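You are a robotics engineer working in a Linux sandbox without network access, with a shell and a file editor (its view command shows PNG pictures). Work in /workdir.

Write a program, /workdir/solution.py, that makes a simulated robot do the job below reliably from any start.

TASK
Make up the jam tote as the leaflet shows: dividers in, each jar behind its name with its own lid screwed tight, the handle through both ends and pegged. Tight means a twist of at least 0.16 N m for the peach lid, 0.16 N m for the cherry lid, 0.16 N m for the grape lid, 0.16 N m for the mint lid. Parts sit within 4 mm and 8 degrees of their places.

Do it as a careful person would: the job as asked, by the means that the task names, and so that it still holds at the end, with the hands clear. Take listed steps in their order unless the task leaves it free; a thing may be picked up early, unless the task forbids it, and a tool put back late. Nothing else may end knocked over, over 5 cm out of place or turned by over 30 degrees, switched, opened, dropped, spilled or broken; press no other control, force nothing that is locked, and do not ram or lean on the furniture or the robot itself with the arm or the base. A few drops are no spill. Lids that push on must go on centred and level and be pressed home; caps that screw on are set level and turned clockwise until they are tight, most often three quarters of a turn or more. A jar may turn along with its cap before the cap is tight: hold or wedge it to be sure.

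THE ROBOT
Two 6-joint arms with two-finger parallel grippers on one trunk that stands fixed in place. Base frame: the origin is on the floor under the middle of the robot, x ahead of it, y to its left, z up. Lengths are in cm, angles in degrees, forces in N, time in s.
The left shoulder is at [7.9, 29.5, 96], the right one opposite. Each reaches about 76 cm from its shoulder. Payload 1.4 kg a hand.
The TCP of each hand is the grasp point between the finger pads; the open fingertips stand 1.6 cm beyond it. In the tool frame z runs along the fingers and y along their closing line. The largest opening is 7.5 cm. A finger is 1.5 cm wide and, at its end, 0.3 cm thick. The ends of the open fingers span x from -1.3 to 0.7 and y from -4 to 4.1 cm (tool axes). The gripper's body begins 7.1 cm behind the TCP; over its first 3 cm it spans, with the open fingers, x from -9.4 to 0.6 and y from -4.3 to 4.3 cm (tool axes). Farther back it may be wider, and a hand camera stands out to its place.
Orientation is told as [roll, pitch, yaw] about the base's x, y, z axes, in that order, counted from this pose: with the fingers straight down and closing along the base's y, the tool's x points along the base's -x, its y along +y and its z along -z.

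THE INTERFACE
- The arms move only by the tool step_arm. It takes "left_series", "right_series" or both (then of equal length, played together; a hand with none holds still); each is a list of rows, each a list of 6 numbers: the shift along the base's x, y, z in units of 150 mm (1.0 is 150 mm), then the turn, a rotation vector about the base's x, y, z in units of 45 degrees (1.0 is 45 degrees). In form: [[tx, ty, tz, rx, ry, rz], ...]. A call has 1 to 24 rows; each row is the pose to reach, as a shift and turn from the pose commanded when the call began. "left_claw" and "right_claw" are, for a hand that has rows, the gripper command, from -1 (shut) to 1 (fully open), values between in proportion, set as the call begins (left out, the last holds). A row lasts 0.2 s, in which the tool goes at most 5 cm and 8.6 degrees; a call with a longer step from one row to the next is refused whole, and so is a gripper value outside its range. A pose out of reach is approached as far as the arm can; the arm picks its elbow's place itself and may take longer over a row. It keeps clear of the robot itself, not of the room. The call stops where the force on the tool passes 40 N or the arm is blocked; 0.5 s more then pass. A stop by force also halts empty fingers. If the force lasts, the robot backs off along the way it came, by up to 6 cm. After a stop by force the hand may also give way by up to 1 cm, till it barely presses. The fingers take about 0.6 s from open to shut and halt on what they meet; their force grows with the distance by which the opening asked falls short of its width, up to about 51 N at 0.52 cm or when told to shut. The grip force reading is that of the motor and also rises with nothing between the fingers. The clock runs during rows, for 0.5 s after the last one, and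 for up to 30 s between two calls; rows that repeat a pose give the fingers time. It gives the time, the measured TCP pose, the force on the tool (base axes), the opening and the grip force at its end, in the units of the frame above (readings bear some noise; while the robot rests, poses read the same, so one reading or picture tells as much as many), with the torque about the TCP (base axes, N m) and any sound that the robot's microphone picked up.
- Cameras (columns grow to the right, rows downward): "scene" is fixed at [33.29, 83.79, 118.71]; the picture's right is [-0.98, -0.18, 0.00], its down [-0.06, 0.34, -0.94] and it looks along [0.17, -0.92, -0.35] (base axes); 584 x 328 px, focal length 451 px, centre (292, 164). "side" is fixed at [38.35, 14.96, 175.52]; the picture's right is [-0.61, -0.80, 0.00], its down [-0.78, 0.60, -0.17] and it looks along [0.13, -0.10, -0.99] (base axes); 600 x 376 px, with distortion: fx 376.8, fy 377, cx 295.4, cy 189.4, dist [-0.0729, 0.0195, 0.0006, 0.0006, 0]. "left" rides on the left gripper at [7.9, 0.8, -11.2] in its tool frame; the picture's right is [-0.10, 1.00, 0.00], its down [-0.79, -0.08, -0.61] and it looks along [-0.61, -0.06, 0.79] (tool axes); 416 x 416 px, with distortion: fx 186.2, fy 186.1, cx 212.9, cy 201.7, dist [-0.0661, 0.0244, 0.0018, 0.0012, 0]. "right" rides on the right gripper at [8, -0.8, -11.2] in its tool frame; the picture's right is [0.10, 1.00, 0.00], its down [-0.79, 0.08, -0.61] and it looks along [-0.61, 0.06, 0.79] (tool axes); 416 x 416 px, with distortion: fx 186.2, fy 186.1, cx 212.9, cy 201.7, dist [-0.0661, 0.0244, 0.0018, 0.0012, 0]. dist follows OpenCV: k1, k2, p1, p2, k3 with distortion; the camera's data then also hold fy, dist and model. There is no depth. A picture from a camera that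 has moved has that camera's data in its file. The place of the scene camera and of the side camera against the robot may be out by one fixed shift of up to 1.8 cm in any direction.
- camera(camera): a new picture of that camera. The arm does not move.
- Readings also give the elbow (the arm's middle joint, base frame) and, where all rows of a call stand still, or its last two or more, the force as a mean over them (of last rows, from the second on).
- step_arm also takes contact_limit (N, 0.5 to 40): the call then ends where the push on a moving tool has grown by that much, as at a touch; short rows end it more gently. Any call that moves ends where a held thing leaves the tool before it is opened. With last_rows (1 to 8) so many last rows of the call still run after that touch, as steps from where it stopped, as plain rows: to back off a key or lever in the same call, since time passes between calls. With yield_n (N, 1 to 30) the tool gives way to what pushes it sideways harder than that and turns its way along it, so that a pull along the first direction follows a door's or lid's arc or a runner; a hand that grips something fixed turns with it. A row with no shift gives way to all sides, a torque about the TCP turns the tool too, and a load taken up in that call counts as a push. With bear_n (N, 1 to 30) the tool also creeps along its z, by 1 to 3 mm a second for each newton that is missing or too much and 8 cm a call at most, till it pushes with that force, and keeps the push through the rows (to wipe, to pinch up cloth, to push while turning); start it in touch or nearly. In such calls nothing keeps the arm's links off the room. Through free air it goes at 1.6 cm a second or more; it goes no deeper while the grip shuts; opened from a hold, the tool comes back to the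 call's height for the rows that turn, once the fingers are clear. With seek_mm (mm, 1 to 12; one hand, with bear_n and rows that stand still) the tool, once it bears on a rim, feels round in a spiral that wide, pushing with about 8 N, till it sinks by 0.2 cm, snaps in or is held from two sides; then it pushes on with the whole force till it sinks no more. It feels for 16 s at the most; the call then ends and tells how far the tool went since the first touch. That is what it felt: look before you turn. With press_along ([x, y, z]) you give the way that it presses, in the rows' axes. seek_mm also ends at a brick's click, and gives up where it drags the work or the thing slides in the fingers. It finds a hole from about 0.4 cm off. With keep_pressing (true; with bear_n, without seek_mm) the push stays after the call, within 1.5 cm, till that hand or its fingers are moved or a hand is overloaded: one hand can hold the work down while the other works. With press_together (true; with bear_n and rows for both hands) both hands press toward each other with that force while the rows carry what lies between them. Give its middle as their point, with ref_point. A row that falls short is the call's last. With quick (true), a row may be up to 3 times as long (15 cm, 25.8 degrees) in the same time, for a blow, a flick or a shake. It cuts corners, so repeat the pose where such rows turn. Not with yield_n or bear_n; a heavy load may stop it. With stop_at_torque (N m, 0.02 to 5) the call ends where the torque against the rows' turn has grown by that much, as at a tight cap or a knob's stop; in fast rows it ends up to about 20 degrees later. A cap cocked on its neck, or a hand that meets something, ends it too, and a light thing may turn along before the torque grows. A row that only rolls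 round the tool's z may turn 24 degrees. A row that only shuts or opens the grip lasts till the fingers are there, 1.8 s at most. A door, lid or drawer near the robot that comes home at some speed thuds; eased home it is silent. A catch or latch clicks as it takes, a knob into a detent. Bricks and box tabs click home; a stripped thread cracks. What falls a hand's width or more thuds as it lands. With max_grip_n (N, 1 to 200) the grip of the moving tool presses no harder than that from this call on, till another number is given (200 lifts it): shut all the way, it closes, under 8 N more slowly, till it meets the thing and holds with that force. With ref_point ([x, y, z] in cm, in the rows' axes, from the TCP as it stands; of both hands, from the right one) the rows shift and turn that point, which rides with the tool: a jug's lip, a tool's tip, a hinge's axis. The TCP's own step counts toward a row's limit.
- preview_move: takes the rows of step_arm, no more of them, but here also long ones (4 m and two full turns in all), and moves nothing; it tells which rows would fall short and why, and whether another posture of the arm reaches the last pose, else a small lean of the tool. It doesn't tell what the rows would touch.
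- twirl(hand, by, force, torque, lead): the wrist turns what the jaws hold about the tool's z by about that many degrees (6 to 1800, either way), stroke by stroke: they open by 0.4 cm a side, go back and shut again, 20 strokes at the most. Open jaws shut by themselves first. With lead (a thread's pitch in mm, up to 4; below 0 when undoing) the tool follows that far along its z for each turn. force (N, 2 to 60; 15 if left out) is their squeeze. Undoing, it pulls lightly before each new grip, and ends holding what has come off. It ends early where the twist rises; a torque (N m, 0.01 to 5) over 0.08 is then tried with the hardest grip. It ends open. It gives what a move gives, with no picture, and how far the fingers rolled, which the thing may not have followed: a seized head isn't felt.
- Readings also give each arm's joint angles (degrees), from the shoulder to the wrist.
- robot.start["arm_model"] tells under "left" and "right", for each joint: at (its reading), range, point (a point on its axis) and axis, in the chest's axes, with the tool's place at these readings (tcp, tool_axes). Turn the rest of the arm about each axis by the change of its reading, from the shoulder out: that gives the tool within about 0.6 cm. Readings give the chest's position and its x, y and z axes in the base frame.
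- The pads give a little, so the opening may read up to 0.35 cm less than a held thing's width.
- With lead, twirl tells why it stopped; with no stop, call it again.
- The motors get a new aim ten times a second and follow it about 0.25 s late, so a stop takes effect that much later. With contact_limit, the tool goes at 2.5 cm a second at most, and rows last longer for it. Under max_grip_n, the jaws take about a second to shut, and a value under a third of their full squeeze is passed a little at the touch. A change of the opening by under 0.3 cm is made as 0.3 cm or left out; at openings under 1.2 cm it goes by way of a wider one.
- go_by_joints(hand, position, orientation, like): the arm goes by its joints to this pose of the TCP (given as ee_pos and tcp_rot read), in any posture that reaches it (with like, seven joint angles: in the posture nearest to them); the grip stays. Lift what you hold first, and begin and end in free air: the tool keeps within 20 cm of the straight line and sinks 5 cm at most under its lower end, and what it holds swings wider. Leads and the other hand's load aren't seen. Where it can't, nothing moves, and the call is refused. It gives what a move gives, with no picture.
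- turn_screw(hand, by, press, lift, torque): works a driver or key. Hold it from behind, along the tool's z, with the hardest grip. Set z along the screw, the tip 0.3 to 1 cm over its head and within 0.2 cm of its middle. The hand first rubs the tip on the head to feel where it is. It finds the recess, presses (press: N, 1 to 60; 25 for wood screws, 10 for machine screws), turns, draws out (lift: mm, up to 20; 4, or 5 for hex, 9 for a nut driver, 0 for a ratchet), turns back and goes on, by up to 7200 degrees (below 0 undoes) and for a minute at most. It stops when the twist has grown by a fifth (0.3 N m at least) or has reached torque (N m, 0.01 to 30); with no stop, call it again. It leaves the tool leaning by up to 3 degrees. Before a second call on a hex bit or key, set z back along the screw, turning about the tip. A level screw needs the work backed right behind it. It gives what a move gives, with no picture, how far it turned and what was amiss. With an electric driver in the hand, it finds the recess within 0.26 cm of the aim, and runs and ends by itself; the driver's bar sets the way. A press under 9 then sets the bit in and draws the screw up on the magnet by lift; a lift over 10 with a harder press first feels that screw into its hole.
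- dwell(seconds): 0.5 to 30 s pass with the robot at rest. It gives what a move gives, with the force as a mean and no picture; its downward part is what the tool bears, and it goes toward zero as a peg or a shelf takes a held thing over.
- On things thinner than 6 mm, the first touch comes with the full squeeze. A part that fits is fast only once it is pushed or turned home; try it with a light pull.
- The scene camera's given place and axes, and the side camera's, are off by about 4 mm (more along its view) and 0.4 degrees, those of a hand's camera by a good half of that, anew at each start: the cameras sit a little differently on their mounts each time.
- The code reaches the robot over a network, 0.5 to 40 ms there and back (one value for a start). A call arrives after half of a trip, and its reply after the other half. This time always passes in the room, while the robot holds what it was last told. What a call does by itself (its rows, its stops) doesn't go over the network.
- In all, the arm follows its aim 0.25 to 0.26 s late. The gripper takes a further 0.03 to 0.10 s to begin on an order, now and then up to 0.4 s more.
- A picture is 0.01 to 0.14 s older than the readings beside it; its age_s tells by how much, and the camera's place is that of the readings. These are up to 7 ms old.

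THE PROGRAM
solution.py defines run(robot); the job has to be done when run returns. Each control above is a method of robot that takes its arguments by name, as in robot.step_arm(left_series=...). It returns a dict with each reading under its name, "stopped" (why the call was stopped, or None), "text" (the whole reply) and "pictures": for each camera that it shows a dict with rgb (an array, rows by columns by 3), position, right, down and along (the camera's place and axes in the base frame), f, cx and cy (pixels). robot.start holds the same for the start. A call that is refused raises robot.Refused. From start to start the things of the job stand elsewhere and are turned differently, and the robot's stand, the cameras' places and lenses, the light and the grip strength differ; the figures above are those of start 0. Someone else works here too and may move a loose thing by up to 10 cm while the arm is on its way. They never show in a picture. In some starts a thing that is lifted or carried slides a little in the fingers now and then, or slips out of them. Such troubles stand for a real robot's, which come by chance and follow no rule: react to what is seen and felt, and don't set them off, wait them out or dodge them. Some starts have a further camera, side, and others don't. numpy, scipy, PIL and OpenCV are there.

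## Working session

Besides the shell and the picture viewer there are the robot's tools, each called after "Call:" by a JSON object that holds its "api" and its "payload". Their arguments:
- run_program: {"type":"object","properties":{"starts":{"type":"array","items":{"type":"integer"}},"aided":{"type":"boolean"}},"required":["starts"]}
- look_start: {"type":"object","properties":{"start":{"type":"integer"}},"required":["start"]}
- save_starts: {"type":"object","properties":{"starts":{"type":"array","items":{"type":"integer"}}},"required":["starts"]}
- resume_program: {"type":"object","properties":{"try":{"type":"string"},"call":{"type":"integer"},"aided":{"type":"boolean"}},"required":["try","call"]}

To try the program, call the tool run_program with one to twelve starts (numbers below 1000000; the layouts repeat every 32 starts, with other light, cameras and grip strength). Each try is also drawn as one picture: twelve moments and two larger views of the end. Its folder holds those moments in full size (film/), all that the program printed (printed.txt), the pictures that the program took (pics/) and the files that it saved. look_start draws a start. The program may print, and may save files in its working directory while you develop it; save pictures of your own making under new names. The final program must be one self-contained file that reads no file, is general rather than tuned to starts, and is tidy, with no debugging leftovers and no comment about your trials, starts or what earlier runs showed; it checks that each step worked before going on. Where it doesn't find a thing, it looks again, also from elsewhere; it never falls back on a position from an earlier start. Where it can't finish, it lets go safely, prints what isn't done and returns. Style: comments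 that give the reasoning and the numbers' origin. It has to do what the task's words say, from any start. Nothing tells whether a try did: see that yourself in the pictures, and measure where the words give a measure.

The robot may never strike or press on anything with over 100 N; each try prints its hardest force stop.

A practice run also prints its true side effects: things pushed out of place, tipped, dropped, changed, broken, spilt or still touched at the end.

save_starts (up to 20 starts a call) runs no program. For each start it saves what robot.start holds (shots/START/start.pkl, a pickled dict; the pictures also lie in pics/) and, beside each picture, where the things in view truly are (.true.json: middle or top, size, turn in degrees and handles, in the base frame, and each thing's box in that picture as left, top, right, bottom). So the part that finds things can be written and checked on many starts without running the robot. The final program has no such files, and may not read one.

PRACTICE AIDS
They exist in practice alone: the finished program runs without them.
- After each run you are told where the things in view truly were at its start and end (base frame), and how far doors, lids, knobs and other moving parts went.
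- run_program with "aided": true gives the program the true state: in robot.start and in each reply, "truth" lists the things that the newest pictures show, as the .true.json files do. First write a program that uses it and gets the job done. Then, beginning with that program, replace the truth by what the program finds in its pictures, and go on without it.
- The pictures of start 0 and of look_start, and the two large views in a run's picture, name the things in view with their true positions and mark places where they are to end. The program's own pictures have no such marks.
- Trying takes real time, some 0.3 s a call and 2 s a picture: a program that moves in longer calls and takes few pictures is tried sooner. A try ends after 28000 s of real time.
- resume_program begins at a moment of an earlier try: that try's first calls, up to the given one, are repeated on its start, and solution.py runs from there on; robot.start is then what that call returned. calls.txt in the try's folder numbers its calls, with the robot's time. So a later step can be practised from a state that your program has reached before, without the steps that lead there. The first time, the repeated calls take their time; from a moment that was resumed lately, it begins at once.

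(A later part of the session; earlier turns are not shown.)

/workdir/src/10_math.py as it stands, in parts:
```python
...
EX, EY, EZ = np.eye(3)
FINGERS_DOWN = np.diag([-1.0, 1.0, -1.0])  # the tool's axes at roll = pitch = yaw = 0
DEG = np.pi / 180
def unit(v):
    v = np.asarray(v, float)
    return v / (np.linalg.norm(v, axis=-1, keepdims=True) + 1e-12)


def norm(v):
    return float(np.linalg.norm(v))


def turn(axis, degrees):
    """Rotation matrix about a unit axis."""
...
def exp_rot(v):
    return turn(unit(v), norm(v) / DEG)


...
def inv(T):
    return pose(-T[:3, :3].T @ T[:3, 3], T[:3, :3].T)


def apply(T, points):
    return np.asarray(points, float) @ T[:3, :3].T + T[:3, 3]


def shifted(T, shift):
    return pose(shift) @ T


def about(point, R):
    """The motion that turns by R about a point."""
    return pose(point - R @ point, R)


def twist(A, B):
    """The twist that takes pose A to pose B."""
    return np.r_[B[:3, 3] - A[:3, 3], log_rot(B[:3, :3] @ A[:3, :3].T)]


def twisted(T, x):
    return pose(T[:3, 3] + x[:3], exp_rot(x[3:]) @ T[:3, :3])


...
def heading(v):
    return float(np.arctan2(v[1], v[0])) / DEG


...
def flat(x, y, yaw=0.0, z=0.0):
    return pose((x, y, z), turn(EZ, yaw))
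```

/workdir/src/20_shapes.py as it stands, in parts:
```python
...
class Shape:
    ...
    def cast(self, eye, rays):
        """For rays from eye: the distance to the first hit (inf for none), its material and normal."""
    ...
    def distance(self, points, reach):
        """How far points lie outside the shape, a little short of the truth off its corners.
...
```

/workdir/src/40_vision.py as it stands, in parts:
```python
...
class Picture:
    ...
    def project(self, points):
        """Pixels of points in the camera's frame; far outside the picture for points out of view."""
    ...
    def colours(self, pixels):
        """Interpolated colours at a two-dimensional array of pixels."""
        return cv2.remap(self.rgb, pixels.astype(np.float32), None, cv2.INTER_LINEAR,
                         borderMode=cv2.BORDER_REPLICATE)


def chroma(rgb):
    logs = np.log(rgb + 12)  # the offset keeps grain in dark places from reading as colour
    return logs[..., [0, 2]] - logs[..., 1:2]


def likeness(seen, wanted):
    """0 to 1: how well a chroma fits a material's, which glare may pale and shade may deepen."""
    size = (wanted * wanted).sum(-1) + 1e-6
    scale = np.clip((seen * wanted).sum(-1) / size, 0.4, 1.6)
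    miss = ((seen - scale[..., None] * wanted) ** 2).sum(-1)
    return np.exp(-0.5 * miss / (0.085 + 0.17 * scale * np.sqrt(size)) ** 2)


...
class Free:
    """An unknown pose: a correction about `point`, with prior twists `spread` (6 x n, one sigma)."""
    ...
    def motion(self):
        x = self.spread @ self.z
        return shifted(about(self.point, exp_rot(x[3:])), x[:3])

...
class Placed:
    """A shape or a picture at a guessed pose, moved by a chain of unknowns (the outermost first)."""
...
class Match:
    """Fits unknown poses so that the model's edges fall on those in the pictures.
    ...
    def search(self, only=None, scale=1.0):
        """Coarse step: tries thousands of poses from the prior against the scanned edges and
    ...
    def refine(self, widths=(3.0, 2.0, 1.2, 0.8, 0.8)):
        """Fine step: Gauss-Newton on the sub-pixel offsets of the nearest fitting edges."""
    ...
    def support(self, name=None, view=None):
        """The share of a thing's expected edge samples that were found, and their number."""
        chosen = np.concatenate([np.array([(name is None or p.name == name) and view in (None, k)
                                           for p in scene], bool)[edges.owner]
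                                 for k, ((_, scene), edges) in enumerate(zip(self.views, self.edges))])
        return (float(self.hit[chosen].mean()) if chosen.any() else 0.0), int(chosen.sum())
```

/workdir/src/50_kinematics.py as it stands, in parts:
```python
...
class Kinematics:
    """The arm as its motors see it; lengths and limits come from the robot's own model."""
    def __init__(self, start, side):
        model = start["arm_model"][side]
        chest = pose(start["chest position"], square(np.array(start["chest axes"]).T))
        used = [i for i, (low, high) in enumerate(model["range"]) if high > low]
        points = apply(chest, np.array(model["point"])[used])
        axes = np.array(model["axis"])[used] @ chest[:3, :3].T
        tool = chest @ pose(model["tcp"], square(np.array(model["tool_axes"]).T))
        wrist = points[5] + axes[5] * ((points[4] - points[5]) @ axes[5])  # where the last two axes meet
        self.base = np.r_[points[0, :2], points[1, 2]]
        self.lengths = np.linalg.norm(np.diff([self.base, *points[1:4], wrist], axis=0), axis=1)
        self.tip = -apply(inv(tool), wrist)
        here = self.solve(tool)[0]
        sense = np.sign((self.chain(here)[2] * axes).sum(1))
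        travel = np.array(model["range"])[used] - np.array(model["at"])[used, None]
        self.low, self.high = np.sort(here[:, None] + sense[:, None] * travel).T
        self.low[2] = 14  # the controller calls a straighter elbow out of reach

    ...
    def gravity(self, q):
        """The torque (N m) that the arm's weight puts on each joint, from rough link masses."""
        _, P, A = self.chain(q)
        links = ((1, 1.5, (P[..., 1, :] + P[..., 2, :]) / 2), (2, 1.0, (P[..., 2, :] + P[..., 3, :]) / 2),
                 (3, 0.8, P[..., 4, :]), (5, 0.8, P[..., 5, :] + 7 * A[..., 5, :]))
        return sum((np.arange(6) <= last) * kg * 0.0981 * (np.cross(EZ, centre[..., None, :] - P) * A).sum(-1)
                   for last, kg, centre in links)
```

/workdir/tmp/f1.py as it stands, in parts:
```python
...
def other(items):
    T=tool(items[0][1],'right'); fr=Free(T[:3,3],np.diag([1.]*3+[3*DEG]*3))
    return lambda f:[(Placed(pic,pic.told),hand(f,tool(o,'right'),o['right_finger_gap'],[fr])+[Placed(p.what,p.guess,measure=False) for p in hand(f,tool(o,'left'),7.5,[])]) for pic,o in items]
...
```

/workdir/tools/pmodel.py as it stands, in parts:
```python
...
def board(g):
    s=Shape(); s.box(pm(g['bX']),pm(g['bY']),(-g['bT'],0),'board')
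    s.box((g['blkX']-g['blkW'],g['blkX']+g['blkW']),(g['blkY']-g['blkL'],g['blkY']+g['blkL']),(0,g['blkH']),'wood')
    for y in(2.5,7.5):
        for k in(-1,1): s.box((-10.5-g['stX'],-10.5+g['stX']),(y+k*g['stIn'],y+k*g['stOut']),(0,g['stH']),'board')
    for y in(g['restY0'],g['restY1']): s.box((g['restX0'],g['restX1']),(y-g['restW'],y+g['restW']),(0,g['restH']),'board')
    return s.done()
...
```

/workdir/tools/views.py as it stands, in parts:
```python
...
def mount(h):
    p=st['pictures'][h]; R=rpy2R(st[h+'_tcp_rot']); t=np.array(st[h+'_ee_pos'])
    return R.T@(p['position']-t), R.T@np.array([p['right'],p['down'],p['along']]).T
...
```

View /workdir/tmp/a.png

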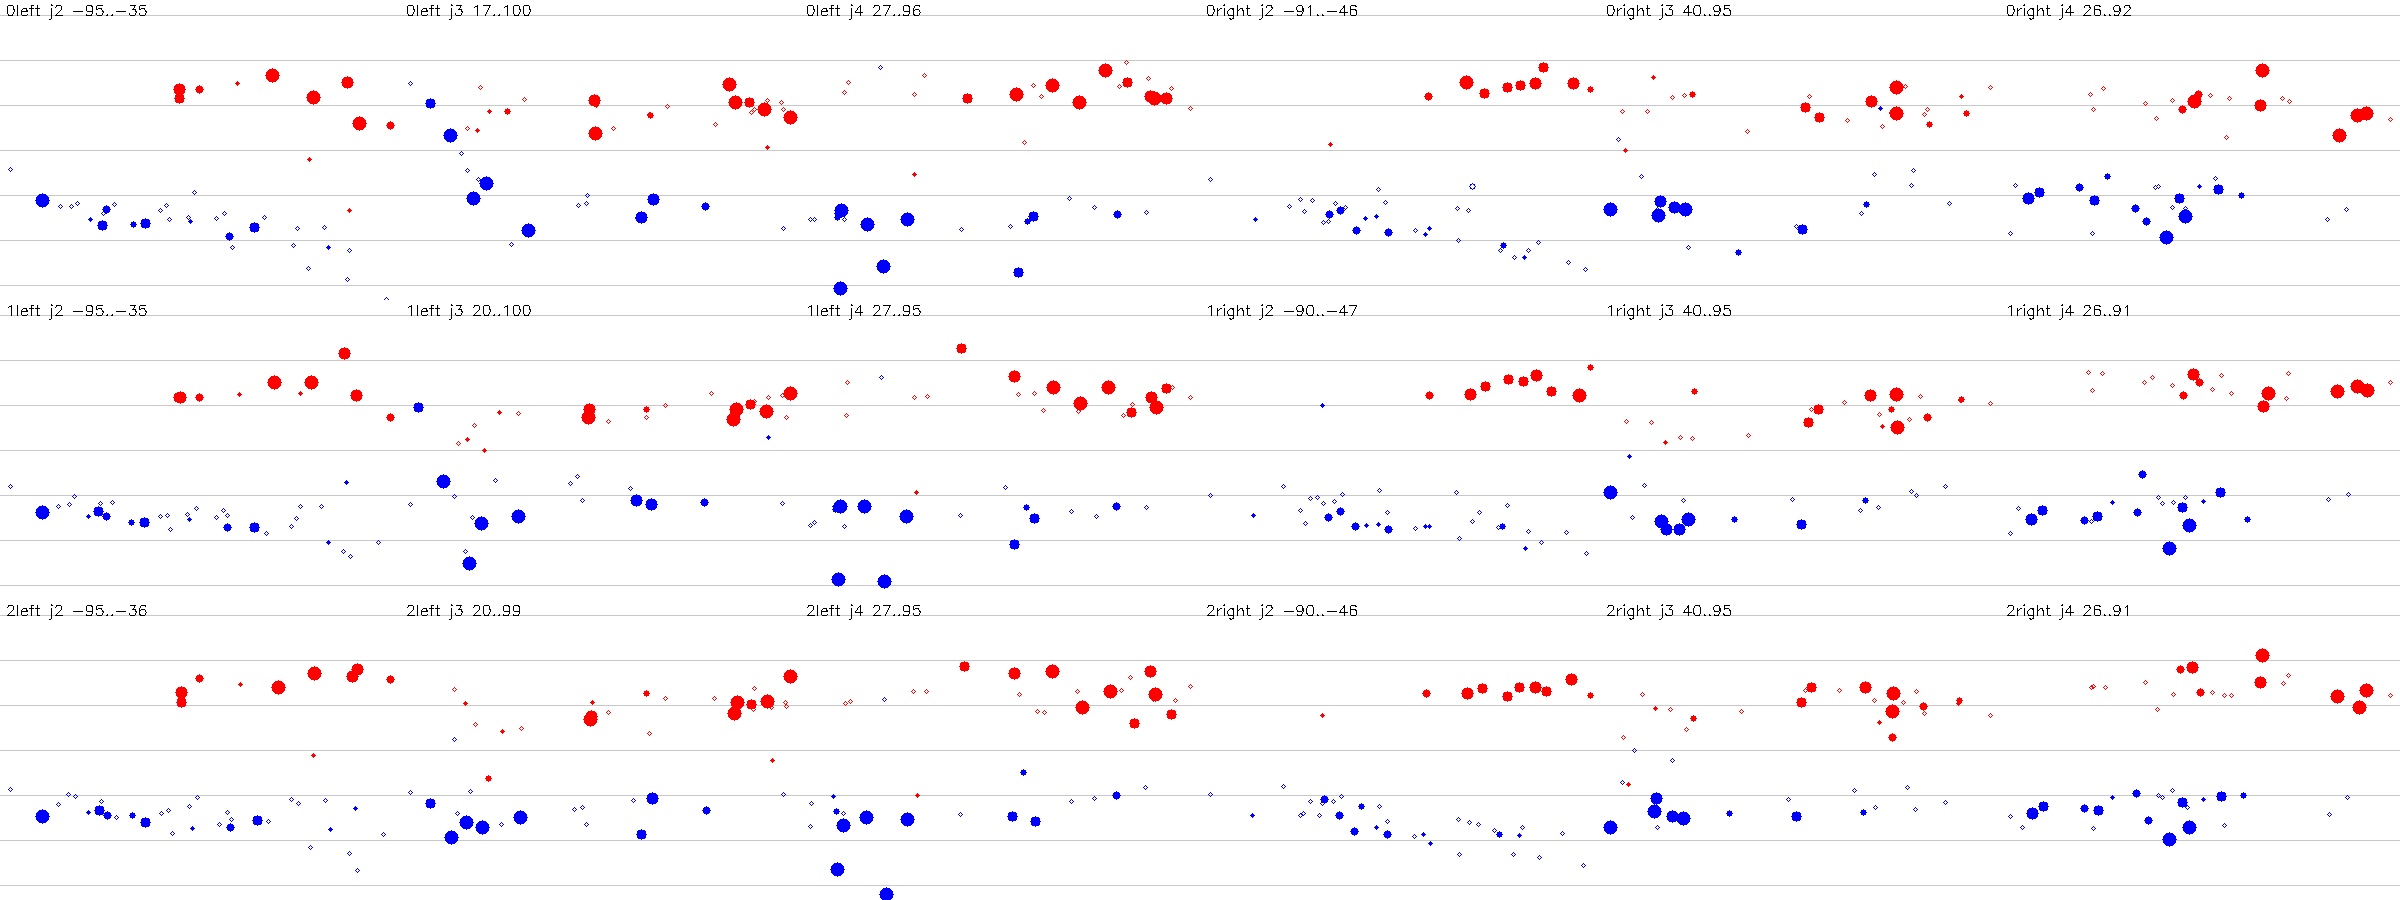

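```bash
cd /workdir && sed -i 's/self.low\[2\] = 14  # the controller calls a straighter elbow out of reach/self.low[2] = 22  # a straighter elbow follows its commands poorly/' src/50_kinematics.py && cat > src/60_arm.py <<'EOF'


# ---------------------------------------------------------------- the arms
# Two things are learnt on the way: where the hand truly is for given readings (from pictures), and
# by how much each joint trails its command (from readings). The first guesses are typical values
# measured on this kind of arm.

STIFFNESS = np.array([80, 80, 80, 10, 10, 10]) * DEG  # N m per degree of lag
PLAY = np.array([0.21, 0.06, 0.04, 0.04, 0.1, 0.05])  # degrees by which a link trails its motor
ROW_UNITS = np.array([15] * 3 + [45 * DEG] * 3)
WRIST = np.array([0, 0, 0, 1, 1, 1], bool)


class Trouble(Exception):
    """A step did not work out."""


class Filter:
    """A Kalman filter, from (name, first guess, sigma) blocks."""

    def __init__(self, *blocks):
        self.sigma = np.concatenate([sigma for _, _, sigma in blocks]).astype(float)
        self.x = np.concatenate([np.broadcast_to(x, len(sigma)) for _, x, sigma in blocks]).astype(float)
        self.P = np.diag(self.sigma ** 2)
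        ends = np.cumsum([len(sigma) for _, _, sigma in blocks])
        self.at = {name: slice(end - len(sigma), end) for (name, _, sigma), end in zip(blocks, ends)}

    def __getitem__(self, name):
        return self.x[self.at[name]]

    def fade(self, name, keep):
        """Forgets part of a block that holds only nearby."""
        k = np.ones(len(self.x))
        k[self.at[name]] = keep
        self.x *= k
        self.P = k[:, None] * self.P * k + np.diag((1 - k * k) * self.sigma ** 2)

    def observe(self, H, value, noise):
        S = H @ self.P @ H.T + np.diag(noise ** 2)
        miss = value - H @ self.x
        S += np.diag(np.maximum((miss / 2.5) ** 2 - np.diag(S), 0))  # outliers count for less
        gain = np.linalg.solve(S, H @ self.P).T
        self.x += gain @ miss
        self.P -= gain @ H @ self.P


class Arm:
    """One arm in the world frame, which is the board's. q holds the links' angles as read."""

    def __init__(self, robot, side, base):
        self.robot, self.side, self.base = robot, side, base
        self.kin = Kinematics(robot.start, side)
        self.other = self.held = None
        self.errors = Filter(("offset", 0, [2.5] * 6), ("sag", (0, 0.02, 0.07, 0.31, 0.7, 0), (0.01, 0.03, 0.04, 0.1, 0.2, 0.01)),
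                             ("local", 0, (0.06, 0.05, 0.06, 0.12, 0.12, 0.12)),
                             ("base", 0, [1.0] * 3 + [0.7 * DEG] * 3), ("tool", 0, [0.08] * 3 + [0.15 * DEG] * 3))
        self.lags = Filter(("command", 0, [0.15] * 3 + [0.15 * DEG] * 3), ("weight", 0, (0.01, 0.02, 0.03, 0.1, 0.1, 0.01)),
                           ("friction", (0.45, 0.6, 0.7, 0.95, 0.8, 0.88) + PLAY, (0.1, 0.25, 0.25, 0.2, 0.15, 0.1)),
                           ("load", (0, 0.1, 0.1, 0.15, 0, 0), (0.01, 0.02, 0.04, 0.08, 0.01, 0.01)),
                           ("rising", 0, (0.08, 0.15, 0.18, 0.18, 0.14, 0.14)), ("falling", 0, (0.08, 0.15, 0.18, 0.18, 0.14, 0.14)))
        self.command = self.tool_in(robot.start)
        self.q = self.kin.solve(self.command)[0]
        self.way = np.zeros(6)  # each joint's last direction
        self.told_mount = inv(self.command) @ Picture(robot.start["pictures"][side]).told
        self.mount = self.told_mount  # the camera in the tool frame
        self.read(robot.start)

    def tool_in(self, reply):
        R = Rotation.from_euler("xyz", reply[self.side + "_tcp_rot"], degrees=True).as_matrix()
        return pose(reply[self.side + "_ee_pos"], R @ FINGERS_DOWN)

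    def read(self, reply):
        self.gap = reply[self.side + "_finger_gap"]
        self.force = np.array(reply[self.side + "_ft_force"])
        self.update(self.tool_in(reply))

    def update(self, tool):
        motors = self.kin.solve(tool)[0]
        q = motors - PLAY * np.clip((self.kin.solve(self.command)[0] - motors) / 0.4, -1, 1)
        moved = np.abs(q - self.q)
        self.errors.fade("local", np.exp(-moved.sum() / 80))
        for name in ("rising", "falling"):
            self.lags.fade(name, np.exp(-moved / 25 - moved.sum() / 400))
        self.q = q

    # -- where the hand truly is

    def ends(self):
        """The robot's base in the world, and the true tool in the nominal one."""
        base, tool = self.errors["base"], self.errors["tool"]
        return (self.base @ shifted(about(self.kin.base, exp_rot(base[3:])), base[:3]),
                pose(tool[:3], exp_rot(tool[3:])))

    def bend(self, q):
        return self.errors["offset"] + self.errors["local"] + self.errors["sag"] * self.kin.gravity(q)

    def chain(self, q):
        """The true tool pose and joint places for readings q."""
        base, tool = self.ends()
        T, points, _ = self.kin.chain(q + self.bend(q))
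        return base @ T @ tool, apply(base, points)

    def pose(self, q):
        return self.chain(q)[0]

    @property
    def T(self):
        return self.pose(self.q)

    def solve(self, T):
        """The readings at which the tool is truly at T, and their leeway to the limits."""
        base, tool = self.ends()
        true, short = self.kin.solve(inv(base) @ T @ inv(tool))
        q = true - self.bend(true - self.bend(true))
        return q, np.where(short > 0, -1.0, self.kin.leeway(q))

    def jacobian(self, q):
        return both(self.ends()[0]) @ self.kin.jacobian(q + self.bend(q))

    def doubt(self):
        """The hand's pose as an unknown for a match."""
        J, T = self.jacobian(self.q), self.T
        base = both(self.base)
        base[:3, 3:] = np.cross(self.base[:3, :3].T, T[:3, 3] - apply(self.ends()[0], self.kin.base)).T
        H = np.hstack([J, J * self.kin.gravity(self.q), J, base, both(T)])
        spread = np.linalg.cholesky(H @ self.errors.P @ H.T + np.diag([0.015] * 3 + [0.03 * DEG] * 3) ** 2)
        free = Free(T[:3, 3], spread)
        free.gain = self.errors.P @ np.linalg.solve(spread, H).T
        return free

    def learn(self, free):
        """Takes over what a match found out about the hand's pose."""
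        found = free.motion() @ self.T
        left = np.linalg.solve(free.spread, np.linalg.solve(free.spread, free.cov).T)
        step = free.gain @ free.z
        self.errors.x += step
        self.errors.P += np.diag((0.05 * step) ** 2) - free.gain @ (np.eye(6) - left) @ free.gain.T
        # The rest is a bending under load or the error of linearising, and holds only here.
        self.errors["local"][:] += np.linalg.solve(self.jacobian(self.q), twist(self.T, found))

    # -- moving

    def lag_terms(self, q, way):
        weight = self.kin.gravity(q)
        return np.hstack([np.diag(v) for v in (weight, way, way * np.abs(weight), 1.0 * (way > 0), 1.0 * (way < 0))])

    def lag(self, q, way):
        return self.lag_terms(q, way) @ self.lags.x[6:]

    def send(self, commands, **options):
        """Plays commanded joint angles, with rows put in wherever a step would be too long."""
        path, last = [], self.kin.solve(self.command)[0]
        for c in commands:
            step = twist(self.kin.pose(last), self.kin.pose(c))
            n = int(max(norm(step[:3]) / 4.4, norm(step[3:]) / (7.5 * DEG), np.abs(c - last).max() / 9)) + 1
            path += list(self.kin.pose(np.linspace(last, c, n + 1)[1:]))
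            last = c
        while path:
            part, path = path[:24], path[24:]
            rows = [(twist(self.command, T) / ROW_UNITS).tolist() for T in part]
            reply = self.robot.step_arm(**{self.side + "_series": rows}, **options)
            self.command = part[-1]
            lost = reply["stopped"] or "out of reach" in reply["text"] or "bear_n" in options
            if lost:  # the controller now aims at about where the hand is
                self.command = self.tool_in(reply)
                self.lags.P[:6, :6] += np.diag([0.6] * 3 + [1.5 * DEG] * 3) ** 2
            self.read(reply)
            self.other.read(reply)
            if lost:
                break
        self.reply = reply
        return not lost

    def follow(self, path, push=None, joints=None, free=True, hold=1, **options):
        """Moves through joint angles, each command leading by the joint's lag. `push` is a wrench
        (N, N m) to exert on the way, `joints` those that may move, and `free` says that the hand
        meets nothing, so that the lags can be learnt."""
        start, resting = self.q, self.kin.solve(self.command)[0]
        path = np.vstack([start, path])
        moves = np.ptp(path, axis=0) > 0.08 if joints is None else joints
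        way, turned, commands = self.way.copy(), start.copy(), []
        for before, q in zip(path, path[1:]):
            now = np.where(moves & (np.abs(q - before) > 1e-3), np.sign(q - before), way)
            turned = np.where(now != way, before, turned)
            way = now
            lead = self.lag(q, way)
            if push is not None:
                lead = lead + self.jacobian(q).T @ (push * [0.01, 0.01, 0.01, 1, 1, 1]) / DEG / STIFFNESS
            for at in (q,) if commands else (before, q):  # the first row takes up the slack
                commands.append(np.where(moves | (push is not None), at + lead, resting))
        done = self.send(commands + commands[-1:] * hold, **options)
        self.way = way
        went = (self.q - turned) * way
        k = moves & (went > 0.7)
        if done and free and push is None and k.any():
            to_joints = np.linalg.inv(self.kin.jacobian(self.q))
            to_joints[:, 3:] = to_joints[:, 3:] @ self.command[:3, :3]
            H = np.hstack([to_joints, self.lag_terms(self.q, way)])
            self.lags.observe(H[k], (self.kin.solve(self.command)[0] - self.q)[k], np.full(k.sum(), 0.12))
            drift = self.lags["command"]
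            self.command = shifted(self.command, -drift[:3]) @ pose(R=exp_rot(-drift[3:]))
            drift[:] = 0
        return done

    def line(self, goal, step=1.0, point=(0, 0, 0)):
        """Joint angles along which a point of the tool goes straight to where the goal pose has it."""
        shift = pose(point)
        start = self.T @ shift
        x = twist(start, goal @ shift)
        n = int(max(norm(x[:3]) / step, norm(x[3:]) / (3 * step * DEG)) + 1.5)
        q, leeway = self.solve(np.array([twisted(start, u * x) @ inv(shift) for u in eased(n)]))
        if leeway.min() < 0:
            raise Trouble("a straight move is out of reach")
        return q

    def grip(self, gap, force=200, rows=4):
        """Opens to a gap, or shuts with a limited force when the gap is 0."""
        here = self.kin.solve(self.command)[0]
        self.send([here] * rows, max_grip_n=force, **{self.side + "_claw": 2 * gap / WIDEST - 1})

    def picture(self):
        picture = Picture(self.robot.camera(camera=self.side)["pictures"][self.side])
        self.update(picture.told @ inv(self.told_mount))
        return picture


def eased(n):
    """n shares of a way, from the first step to the end, that start and stop gently."""
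    u = np.arange(1, n + 1) / n
    return (u + u * u * (3 - 2 * u)) / 2


def both(T):
    """Turns a twist by a pose's rotation."""
    return np.kron(np.eye(2), T[:3, :3])
EOF
python3 - <<'EOF'
import json
for s in (0,9):
    t=json.load(open(f'/workdir/shots/{s}/pics/'+[f for f in __import__('os').listdir(f'/workdir/shots/{s}/pics') if 'side' in f and 'true' in f][0]))
    print(json.dumps(t)[:1500])
EOF
cat tools/summ2.py
```

```text
{"time_s": 0.0, "things": [{"name": "divider", "centre": [45.5, 13.5, 76.4], "size": [0.4, 5.6, 3.2], "yaw": -90.0, "tilt": 0, "foot_top_z": [74.8, 78.0], "box": [276, 217, 290, 236]}, {"name": "divider", "centre": [45.5, 8.5, 76.4], "size": [0.4, 5.6, 3.2], "yaw": -90.0, "tilt": 0, "foot_top_z": [74.8, 78.0], "box": [292, 206, 306, 224]}, {"name": "peach jam jar", "centre": [61.0, 28.5, 77.4], "size": [4.4, 4.4, 5.2], "yaw": -90.0, "tilt": 0, "foot_top_z": [74.8, 80.0], "box": [190, 205, 211, 223]}, {"name": "cherry jam jar", "centre": [45.0, 28.5, 77.4], "size": [4.4, 4.4, 5.2], "yaw": -90.0, "tilt": 0, "foot_top_z": [74.8, 80.0], "box": [227, 255, 243, 273]}, {"name": "grape jam jar", "centre": [53.0, 23.0, 77.4], "size": [4.4, 4.4, 5.2], "yaw": -90.0, "tilt": 0, "foot_top_z": [74.8, 80.0], "box": [226, 216, 245, 233]}, {"name": "mint jam jar", "centre": [67.5, 22.5, 77.4], "size": [4.4, 4.4, 5.2], "yaw": -90.0, "tilt": 0, "foot_top_z": [74.8, 80.0], "box": [196, 171, 215, 190]}, {"name": "handle bar", "centre": [67.5, 2.0, 76.6], "size": [27.4, 1.4, 1.2], "yaw": -90.0, "tilt": 0, "foot_top_z": [76.0, 77.2], "box": [226, 105, 309, 167]}, {"name": "handle peg", "centre": [45.5, 2.2, 76.6], "size": [1.3, 1.3, 3.3], "yaw": -90.0, "tilt": 0, "foot_top_z": [75.0, 78.3], "box": [315, 197, 320, 202]}, {"name": "handle peg", "centre": [45.5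, -2.2, 76.6], "size": [1.3, 1.3, 3.3], "yaw": -90.0, "tilt": 0, "foot_top_z": [75.0, 78.3], "box": [328, 187, 334, 193]}, {"name": "peach lid"
{"time_s": 0.0, "things": [{"name": "divider", "centre": [45.5, 3.5, 76.4], "size": [0.4, 5.6, 3.2], "yaw": -90.0, "tilt": 0, "foot_top_z": [74.8, 78.0], "box": [274, 190, 292, 209]}, {"name": "divider", "centre": [45.5, -1.5, 76.4], "size": [0.4, 5.6, 3.2], "yaw": -90.0, "tilt": 0, "foot_top_z": [74.8, 78.0], "box": [288, 205, 306, 223]}, {"name": "peach jam jar", "centre": [61.0, 18.5, 77.4], "size": [4.4, 4.4, 5.2], "yaw": -90.0, "tilt": 0, "foot_top_z": [74.8, 80.0], "box": [279, 111, 296, 133]}, {"name": "cherry jam jar", "centre": [45.0, 18.5, 77.4], "size": [4.4, 4.4, 5.2], "yaw": -90.0, "tilt": 0, "foot_top_z": [74.8, 80.0], "box": [234, 149, 252, 171]}, {"name": "grape jam jar", "centre": [53.0, 13.0, 77.4], "size": [4.4, 4.4, 5.2], "yaw": -90.0, "tilt": 0, "foot_top_z": [74.8, 80.0], "box": [271, 144, 289, 166]}, {"name": "mint jam jar", "centre": [67.5, 12.5, 77.4], "size": [4.4, 4.4, 5.2], "yaw": -90.0, "tilt": 0, "foot_top_z": [74.8, 80.0], "box": [312, 111, 329, 133]}, {"name": "handle bar", "centre": [67.5, -8.0, 76.6], "size": [27.4, 1.4, 1.2], "yaw": -90.0, "tilt": 0, "foot_top_z": [76.0, 77.2], "box": [337, 139, 417, 215]}, {"name": "handle peg", "centre": [48.7, -7.1, 75.4], "size": [1.3, 1.3, 3.3], "yaw": -91.0, "tilt": 90, "foot_top_z": [74.6, 76.3], "box": [316, 217, 328, 227]}, {"name": "handle peg", "centre": [47.2, -12.3, 76.6], "size": [1.3, 1.3, 3.3], "yaw": -26.0, "tilt": 9, "foot_top_z": [74.8, 78.3], "box": [329, 236, 335, 243]}, {"name": "peach 
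import json,glob,pickle
import numpy as np
nom=None
for s in range(32):
    d=pickle.load(open(f'shots/{s}/start.pkl','rb'))
    th={}
    for f in sorted(glob.glob(f'shots/{s}/pics/*.true.json')):
        for t in json.load(open(f))['things']:
            th[(t['name'],tuple(t['centre']))]=t
    tote=[t for t in th.values() if t['name']=='wooden tote']
    c=np.array(tote[0]['centre']) if tote else None
    print('==',s,'tote',c,tote[0]['yaw'] if tote else None,'side',d['pictures']['side']['position'],d['pictures']['side']['f'],d['pictures']['side']['rgb'].shape, 'scene f',d['pictures']['scene']['f'])
    out=[]
    for k,t in sorted(th.items()):
        if t.get('yaw')!=-90.0 or t.get('tilt')!=0:
            out.append(f"{t['name']} {np.round(np.array(t['centre'])-(c if c is not None else 0),1)} {t.get('yaw')} {t.get('tilt')}")
    print('     ',' | '.join(out))
```

```bash
cd /workdir && python3 - <<'EOF'
import json,glob
for s in range(0,32,3):
    th={}
    for f in sorted(glob.glob(f'shots/{s}/pics/*.true.json')):
        for t in json.load(open(f))['things']: th[t['name']]=t
    y0=th['handle bar']['centre'][1]+4
    print(s,y0,[(k,t['centre'],t['size'],t['foot_top_z']) for k,t in th.items() if not any(w in k for w in('lid','jar','peg','bar','divider','tote','board'))])
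EOF
python3 - <<'EOF'
import re
p='/workdir/src/60_arm.py'; s=open(p).read()
s=s.replace('''        self.told_mount = inv(self.command) @ Picture(robot.start["pictures"][side]).told
''','''        self.lens = Picture(robot.start["pictures"][side])
        self.told_mount = inv(self.command) @ self.lens.told
''')
open(p,'w').write(s)
EOF
cat > src/70_world.py <<'EOF'


# ---------------------------------------------------------------- what lies where

BOARD_HEIGHT = 74.8  # of its top above the floor; the match with the pictures settles the rest
GRID = 0.3  # cm per cell of the maps in which things are searched for


class Thing:
    """A loose part. It rides on its parent: the tote, a jar, the bar, a hand, or nothing."""

    def __init__(self, name, shape, colour, yaws, solid=None):
        self.name, self.shape, self.colour, self.yaws, self.solid = name, shape, colour, yaws, solid or shape
        self.parent = self.local = None
        self.support = 0.0, 0

    @property
    def T(self):
        return self.parent.T @ self.local if self.parent else self.local

    def put(self, T, parent=None, cm=(0.3, 0.3, 0.02), degrees=(0.2, 0.2, 3)):
        """Sets its pose, and how unsure that is along and about its own axes."""
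        self.parent, self.local = parent, inv(parent.T) @ T if parent else T
        self.play = np.r_[cm, np.multiply(degrees, DEG)]
        self.play[5] *= 1 if len(self.yaws) > 1 else 0.01  # a round thing's turn does not show
        self.cov = np.diag(self.play ** 2)

    def disturb(self, share=1.0):
        self.cov = self.cov + np.diag((share * self.play) ** 2)

    def rides_on(self, what):
        return self.parent is what or isinstance(self.parent, Thing) and self.parent.rides_on(what)

    def doubt(self):
        self.disturb(0.15)
        return Free(self.T[:3, 3], both(self.T) @ np.linalg.cholesky(self.cov))


def colour_map(views, colour, z, xs, ys, scene=()):
    """A map of how much the plane at height z looks like a colour, averaged over the views.
    Cells that no view shows, being out of frame or behind the scene, read as undecided."""
    points = np.stack(np.broadcast_arrays(xs[None], ys[:, None], z), -1).reshape(-1, 3)
    total, weight = np.full(len(points), 0.03), np.full(len(points), 0.15)
    for picture, camera, hands in views:
        local = apply(inv(camera), points)
        pixels = picture.project(local)
        seen = picture.inside(pixels)
        hidden = cast(list(scene) + hands, camera, unit(local[seen]))[0] < np.linalg.norm(local[seen], axis=1) - 0.2
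        seen[seen] = ~hidden
        tint = chroma(picture.colours(pixels.reshape(len(ys), -1, 2))).reshape(-1, 2)
        total += seen * likeness(tint, CHROMA[MATERIAL[colour]])
        weight += seen
    return (total / weight).reshape(len(ys), -1).astype(np.float32)


def best_places(image, xs, ys, shape, attitude, yaws, count):
    """The (merit, pose) at which a shape's outline, seen from above, is best filled in a colour map."""
    step, found = xs[1] - xs[0], []
    n = int((shape.radius * 2 + 1.5) / step)
    for yaw in yaws:
        T = flat(0, 0, yaw) @ attitude
        corners = apply(T, np.vstack(shape.corners))[:, :2]
        outline = cv2.convexHull(np.rint(8 * (corners / step + n)).astype(np.int32))
        inner = cv2.fillConvexPoly(np.zeros((2 * n + 1,) * 2, np.float32), outline, 1, shift=3)
        ring = cv2.dilate(inner, np.ones((9, 9))) - cv2.dilate(inner, np.ones((3, 3)))
        merit = cv2.filter2D(image, -1, inner / inner.sum() - 0.6 * ring / ring.sum(), borderType=cv2.BORDER_REPLICATE)
        peaks = np.argwhere(merit == cv2.dilate(merit, np.ones((7, 7))))
        for i, j in peaks[np.argsort(-merit[tuple(peaks.T)])[:count]]:
            found.append((float(merit[i, j]), shifted(T, (xs[j], ys[i], 0))))
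    best = []
    for merit, T in sorted(found, key=lambda f: -f[0]):
        if all(norm(apply(T, shape.middle) - apply(U, shape.middle)) > 1.5 for _, U in best):
            best.append((merit, T))
    return best[:count]


def find_board(start):
    """The board's pose in the base frame, to a centimetre or two, from its blue in all start pictures."""
    views = [(p, p.told, []) for p in map(Picture, start["pictures"].values())]
    xs, ys = np.arange(25, 100, 0.8), np.arange(-60, 60, 0.8)
    image = colour_map(views, "board", BOARD_HEIGHT, xs, ys)
    return best_places(image, xs, ys, BOARD, pose((0, 0, BOARD_HEIGHT)), np.arange(-30, 31, 2), 1)[0][1]


def hand_shapes(gap):
    return [(FINGERS[k], pose((0, k * gap / 2, 0))) for k in (-1, 1)] + [(PALM, np.eye(4))]


class World:
    def __init__(self, robot):
        base = inv(find_board(robot.start))
        self.arms = self.left, self.right = Arm(robot, "left", base), Arm(robot, "right", base)
        self.left.other, self.right.other = self.right, self.left
        self.tote = Thing("tote", TOTE, "wood", np.arange(-60, 61, 6))
        self.bar = Thing("handle", BAR, "walnut", np.arange(-90, 90, 3))
        self.dividers = [Thing("divider", DIVIDER, "walnut", np.arange(-90, 90, 15)) for _ in SLOT_Y]
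        self.pegs = [Thing("peg", PEG, "peg", [0]) for _ in range(2)]
        self.jars = {f: Thing(f + " jar", JARS[f], f + " jam", [0], GLASS) for f in FLAVOURS}
        self.lids = {f: Thing(f + " lid", LIDS[f], f, [0]) for f in FLAVOURS}
        self.things = [self.tote, self.bar, *self.jars.values(), *self.lids.values(), *self.dividers, *self.pegs]
        self.views = []  # recent pictures, with their cameras' true poses and the hands in them

    @property
    def known(self):
        return [t for t in self.things if t.local is not None]

    def shapes(self, skip=()):
        return [(BOARD, np.eye(4))] + [(t.shape, t.T) for t in self.known if t not in skip]

    def hands(self):
        return [(shape, arm.T @ T) for arm in self.arms for shape, T in hand_shapes(arm.gap)]

    def look(self, *arms, focus=()):
        """Takes a picture with each arm's camera and brings hands and things into line with it.
        Things in `focus` are searched for over their whole uncertainty. False if nothing fits."""
        pictures = [arm.picture() for arm in arms]
        doubts = {owner: owner.doubt() for owner in [*self.arms, *self.known]}
        chain = lambda owner: (chain(getattr(owner, "parent", None)) + [doubts[owner]]) if owner else []
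        things = [Placed(t.shape, t.T, chain(t), t) for t in self.known]
        views = [(Placed(picture, arm.T @ arm.mount, chain(arm)), [Placed(BOARD, np.eye(4), name="board")] + things
                  + [Placed(shape, a.T @ T, chain(a), measure=False) for a in self.arms for shape, T in hand_shapes(a.gap)])
                 for arm, picture in zip(arms, pictures)]
        match = self.match = Match(views)
        for scale in (1.0, 2.5):
            match.z = np.zeros(len(match.z))
            for arm in arms:
                match.search([doubts[arm]], scale)
            for thing in focus:
                match.search([doubts[thing]], scale)
            match.refine()
            fits = [match.support(view=k) for k in range(len(arms))]
            if all(share > 0.4 and count > 40 for share, count in fits):
                break
        else:
            return False
        found = [placed.T for placed in things]
        for arm in self.arms:
            arm.learn(doubts[arm])
        for thing, T in sorted(zip(self.known, found), key=lambda pair: len(chain(pair[0]))):
            thing.local = inv(thing.parent.T) @ T if thing.parent else T
            thing.cov = both(T).T @ doubts[thing].cov @ both(T)
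            thing.support = match.support(thing)
        self.views += [(picture, arm.T @ arm.mount, self.hands()) for arm, picture in zip(arms, pictures)]
        return True

    def align_camera(self, arm, pictures):
        """Corrects a camera's place on its hand from where the open fingers show."""
        free = Free(arm.mount[:3, 3], np.diag([0.2] * 3 + [0.2 * DEG] * 3))
        hand = [Placed(shape, T, measure=shape is not PALM) for shape, T in hand_shapes(arm.gap)]
        match = Match([(Placed(picture, arm.mount, [free]), hand) for picture in pictures])
        match.search()
        if match.refine().support()[0] > 0.3:
            arm.mount = free.motion() @ arm.mount

    # -- finding things

    def attitudes(self, thing):
        """The ways in which a thing may rest on the board."""
        if thing in self.pegs:  # a lying peg rests on its head
            return [np.eye(4), pose((-2, 0, HEAD_R), turn(EY, 90))]
        return [pose((0, 0, BAR_HALF[2]))] if thing is self.bar else [np.eye(4)]

    def holders(self, thing):
        """The places on the board that are made for a thing."""
        if thing in self.pegs:
            return [pose((-10.5, y, 0.2)) for y in (-3.8, -8.2)]
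        if thing in self.dividers:
            return [pose((-10.5, y, 0)) for y in (7.5, 2.5)]
        return [pose((11.5, -4, 1.8))] if thing is self.bar else []

    def fit(self, thing, T, views, cm, degrees):
        """Matches a thing near a pose. Gives the share of its edges found, their number, and the pose."""
        upright = T[2, 2] > 0.7
        lean = 5 if thing in self.pegs and upright else 0.3
        yaw = 0.01 if upright and len(thing.yaws) == 1 else degrees
        free = Free(apply(T, thing.shape.middle), np.diag([cm, cm, 0.03, lean * DEG, lean * DEG, yaw * DEG]))
        placed = Placed(thing.shape, T, [free], thing)
        rest = self.shapes([t for t in self.things if t is thing or t.rides_on(thing)])
        match = Match([(Placed(picture, camera), [placed] + [Placed(*s, measure=False) for s in rest + hands])
                       for picture, camera, hands in views])
        match.search()
        return (*match.refine().support(), placed.T)

    def find(self, thing, views):
        """Searches the views for a thing and takes the best place if its edges are there."""
        xs, ys = np.arange(-24, 22, GRID), np.arange(-36, 36, GRID)
        others = [t for t in self.things if t is thing or t.rides_on(thing)]
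        guesses = [(T, 0.3, 3) for T in self.holders(thing)]
        for attitude in self.attitudes(thing):
            z = min(apply(attitude, thing.shape.middle)[2], 2.5)
            image = colour_map(views, thing.colour, z, xs, ys, self.shapes(others))
            yaws = thing.yaws if attitude[2, 2] > 0.7 else np.arange(0, 360, 30)
            guesses += [(T, 0.6, 2 * (yaws[-1] - yaws[0]) / len(yaws) / 2)
                        for merit, T in best_places(image, xs, ys, thing.shape, attitude, yaws, 4) if merit > 0.12]
        best, best_merit = None, 0.36
        inside = np.array([c.mean(0) for c in thing.solid.corners])
        for T, cm, degrees in guesses:
            share, count, T = self.fit(thing, T, views, cm, degrees)
            points = apply(T, inside)
            taken = any((t.solid.distance(apply(inv(t.T), points), np.ones(len(points))) < 0.1).any()
                        for t in self.known if t not in others)
            merit = share * count / (count + 8)
            if merit > best_merit and not taken:
                best, best_merit = T, merit
            if best_merit > 0.65:
                break
        if best is not None:
            thing.put(best)
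        return best is not None
EOF
cat > tmp/t2.py <<'EOF'
exec(open('/workdir/tools/dev.py').read())
for s in range(32):
    st=pickle.load(open(f'shots/{s}/start.pkl','rb'))
    th={}
    for f in sorted(glob.glob(f'shots/{s}/pics/*.true.json')):
        for t in json.load(open(f))['things']: th[t['name']]=t
    y0=min((6,1,-4,-9),key=lambda y:abs(y-th['handle bar']['centre'][1]-4))
    t0=time.time(); B=find_board(st); t0=time.time()-t0; st['pictures'].pop('side'); B2=find_board(st)
    print(s,B[:2,3]-(56,y0),round(heading(B[:3,0])),B2[:2,3]-(56,y0),round(heading(B2[:3,0])),'%.1f'%t0)
EOF
OMP_NUM_THREADS=1 python3 tmp/t2.py
```

```text
0 [ 0.2 -0.4] -2 [-1.4 -2. ] -6 0.2
1 [ 0.2 -0. ] 0 [-0.6 -0. ] 2 0.1
2 [ 0.2 -0. ] 2 [0.2 0.8] 2 0.1
3 [-0.6 -0.4] -2 [-1.4 -0.4] -4 0.1
4 [-0.6  0.8] 0 [-0.6  1.6] 0 0.1
5 [1.  0.8] 0 [1.  0.8] 0 0.1
6 [0.2 0.8] 0 [0.2 0.8] 0 0.1
7 [-1.4 -0. ] 0 [-2.2  0.8] 2 0.1
8 [ 0.2 -0. ] 0 [ 0.2 -0. ] 0 0.1
9 [-0.6 -0. ] 0 [-0.6  0.8] 0 0.1
10 [1.  0.2] 0 [1.  0.2] 0 0.1
11 [ 0.2 -0. ] 0 [-0.6 -0. ] 2 0.1
12 [-0.6 -1.4] 0 [-5.4  9.8] 4 0.1
13 [ 0.2 -0.4] 0 [-0.6 -0.4] 0 0.1
14 [ 0.2 -0.2] 0 [-0.6  0.6] 2 0.1
15 [0.2 0.2] 2 [0.2 2.6] 2 0.1
16 [-0.6  0.8] 4 [-3.   1.6] 10 0.1
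17 [0.2 0.2] 2 [-1.4  1.8] 4 0.1
18 [ 0.2 -0.2] 0 [-4.6 -0.2] 2 0.1
19 [0.2 0.8] 0 [1.  0.8] 0 0.1
20 [1.  0.6] 0 [1.  1.4] 0 0.1
21 [-2.2 -0.4] 0 [-3.  -1.2] 0 0.1
22 [0.2 0.4] 0 [ 0.2 -0.4] 0 0.1
23 [ 0.2 -0. ] 0 [ 0.2 -0. ] 0 0.1
24 [-0.6  0.8] -2 [-1.4  0.8] 0 0.1
25 [-0.6 -0. ] 0 [-0.6 -0. ] 2 0.1
26 [0.2 0.4] 0 [ 0.2 -2.8] -4 0.1
27 [ 0.2 -0. ] 0 [ 1.  -0.8] 0 0.1
28 [ 0.2 -0. ] 0 [ 0.2 -0. ] 0 0.1
29 [ 0.2 -0.6] 0 [ 0.2 -0.6] 2 0.1
30 [0.2 0.2] 0 [0.2 1. ] 2 0.1
31 [ 0.2 -0.2] 0 [-3.  -0.2] 0 0.1Traceback (most recent call last):
  File "<stdin>", line 7, in <module>
KeyError: 'size'
```

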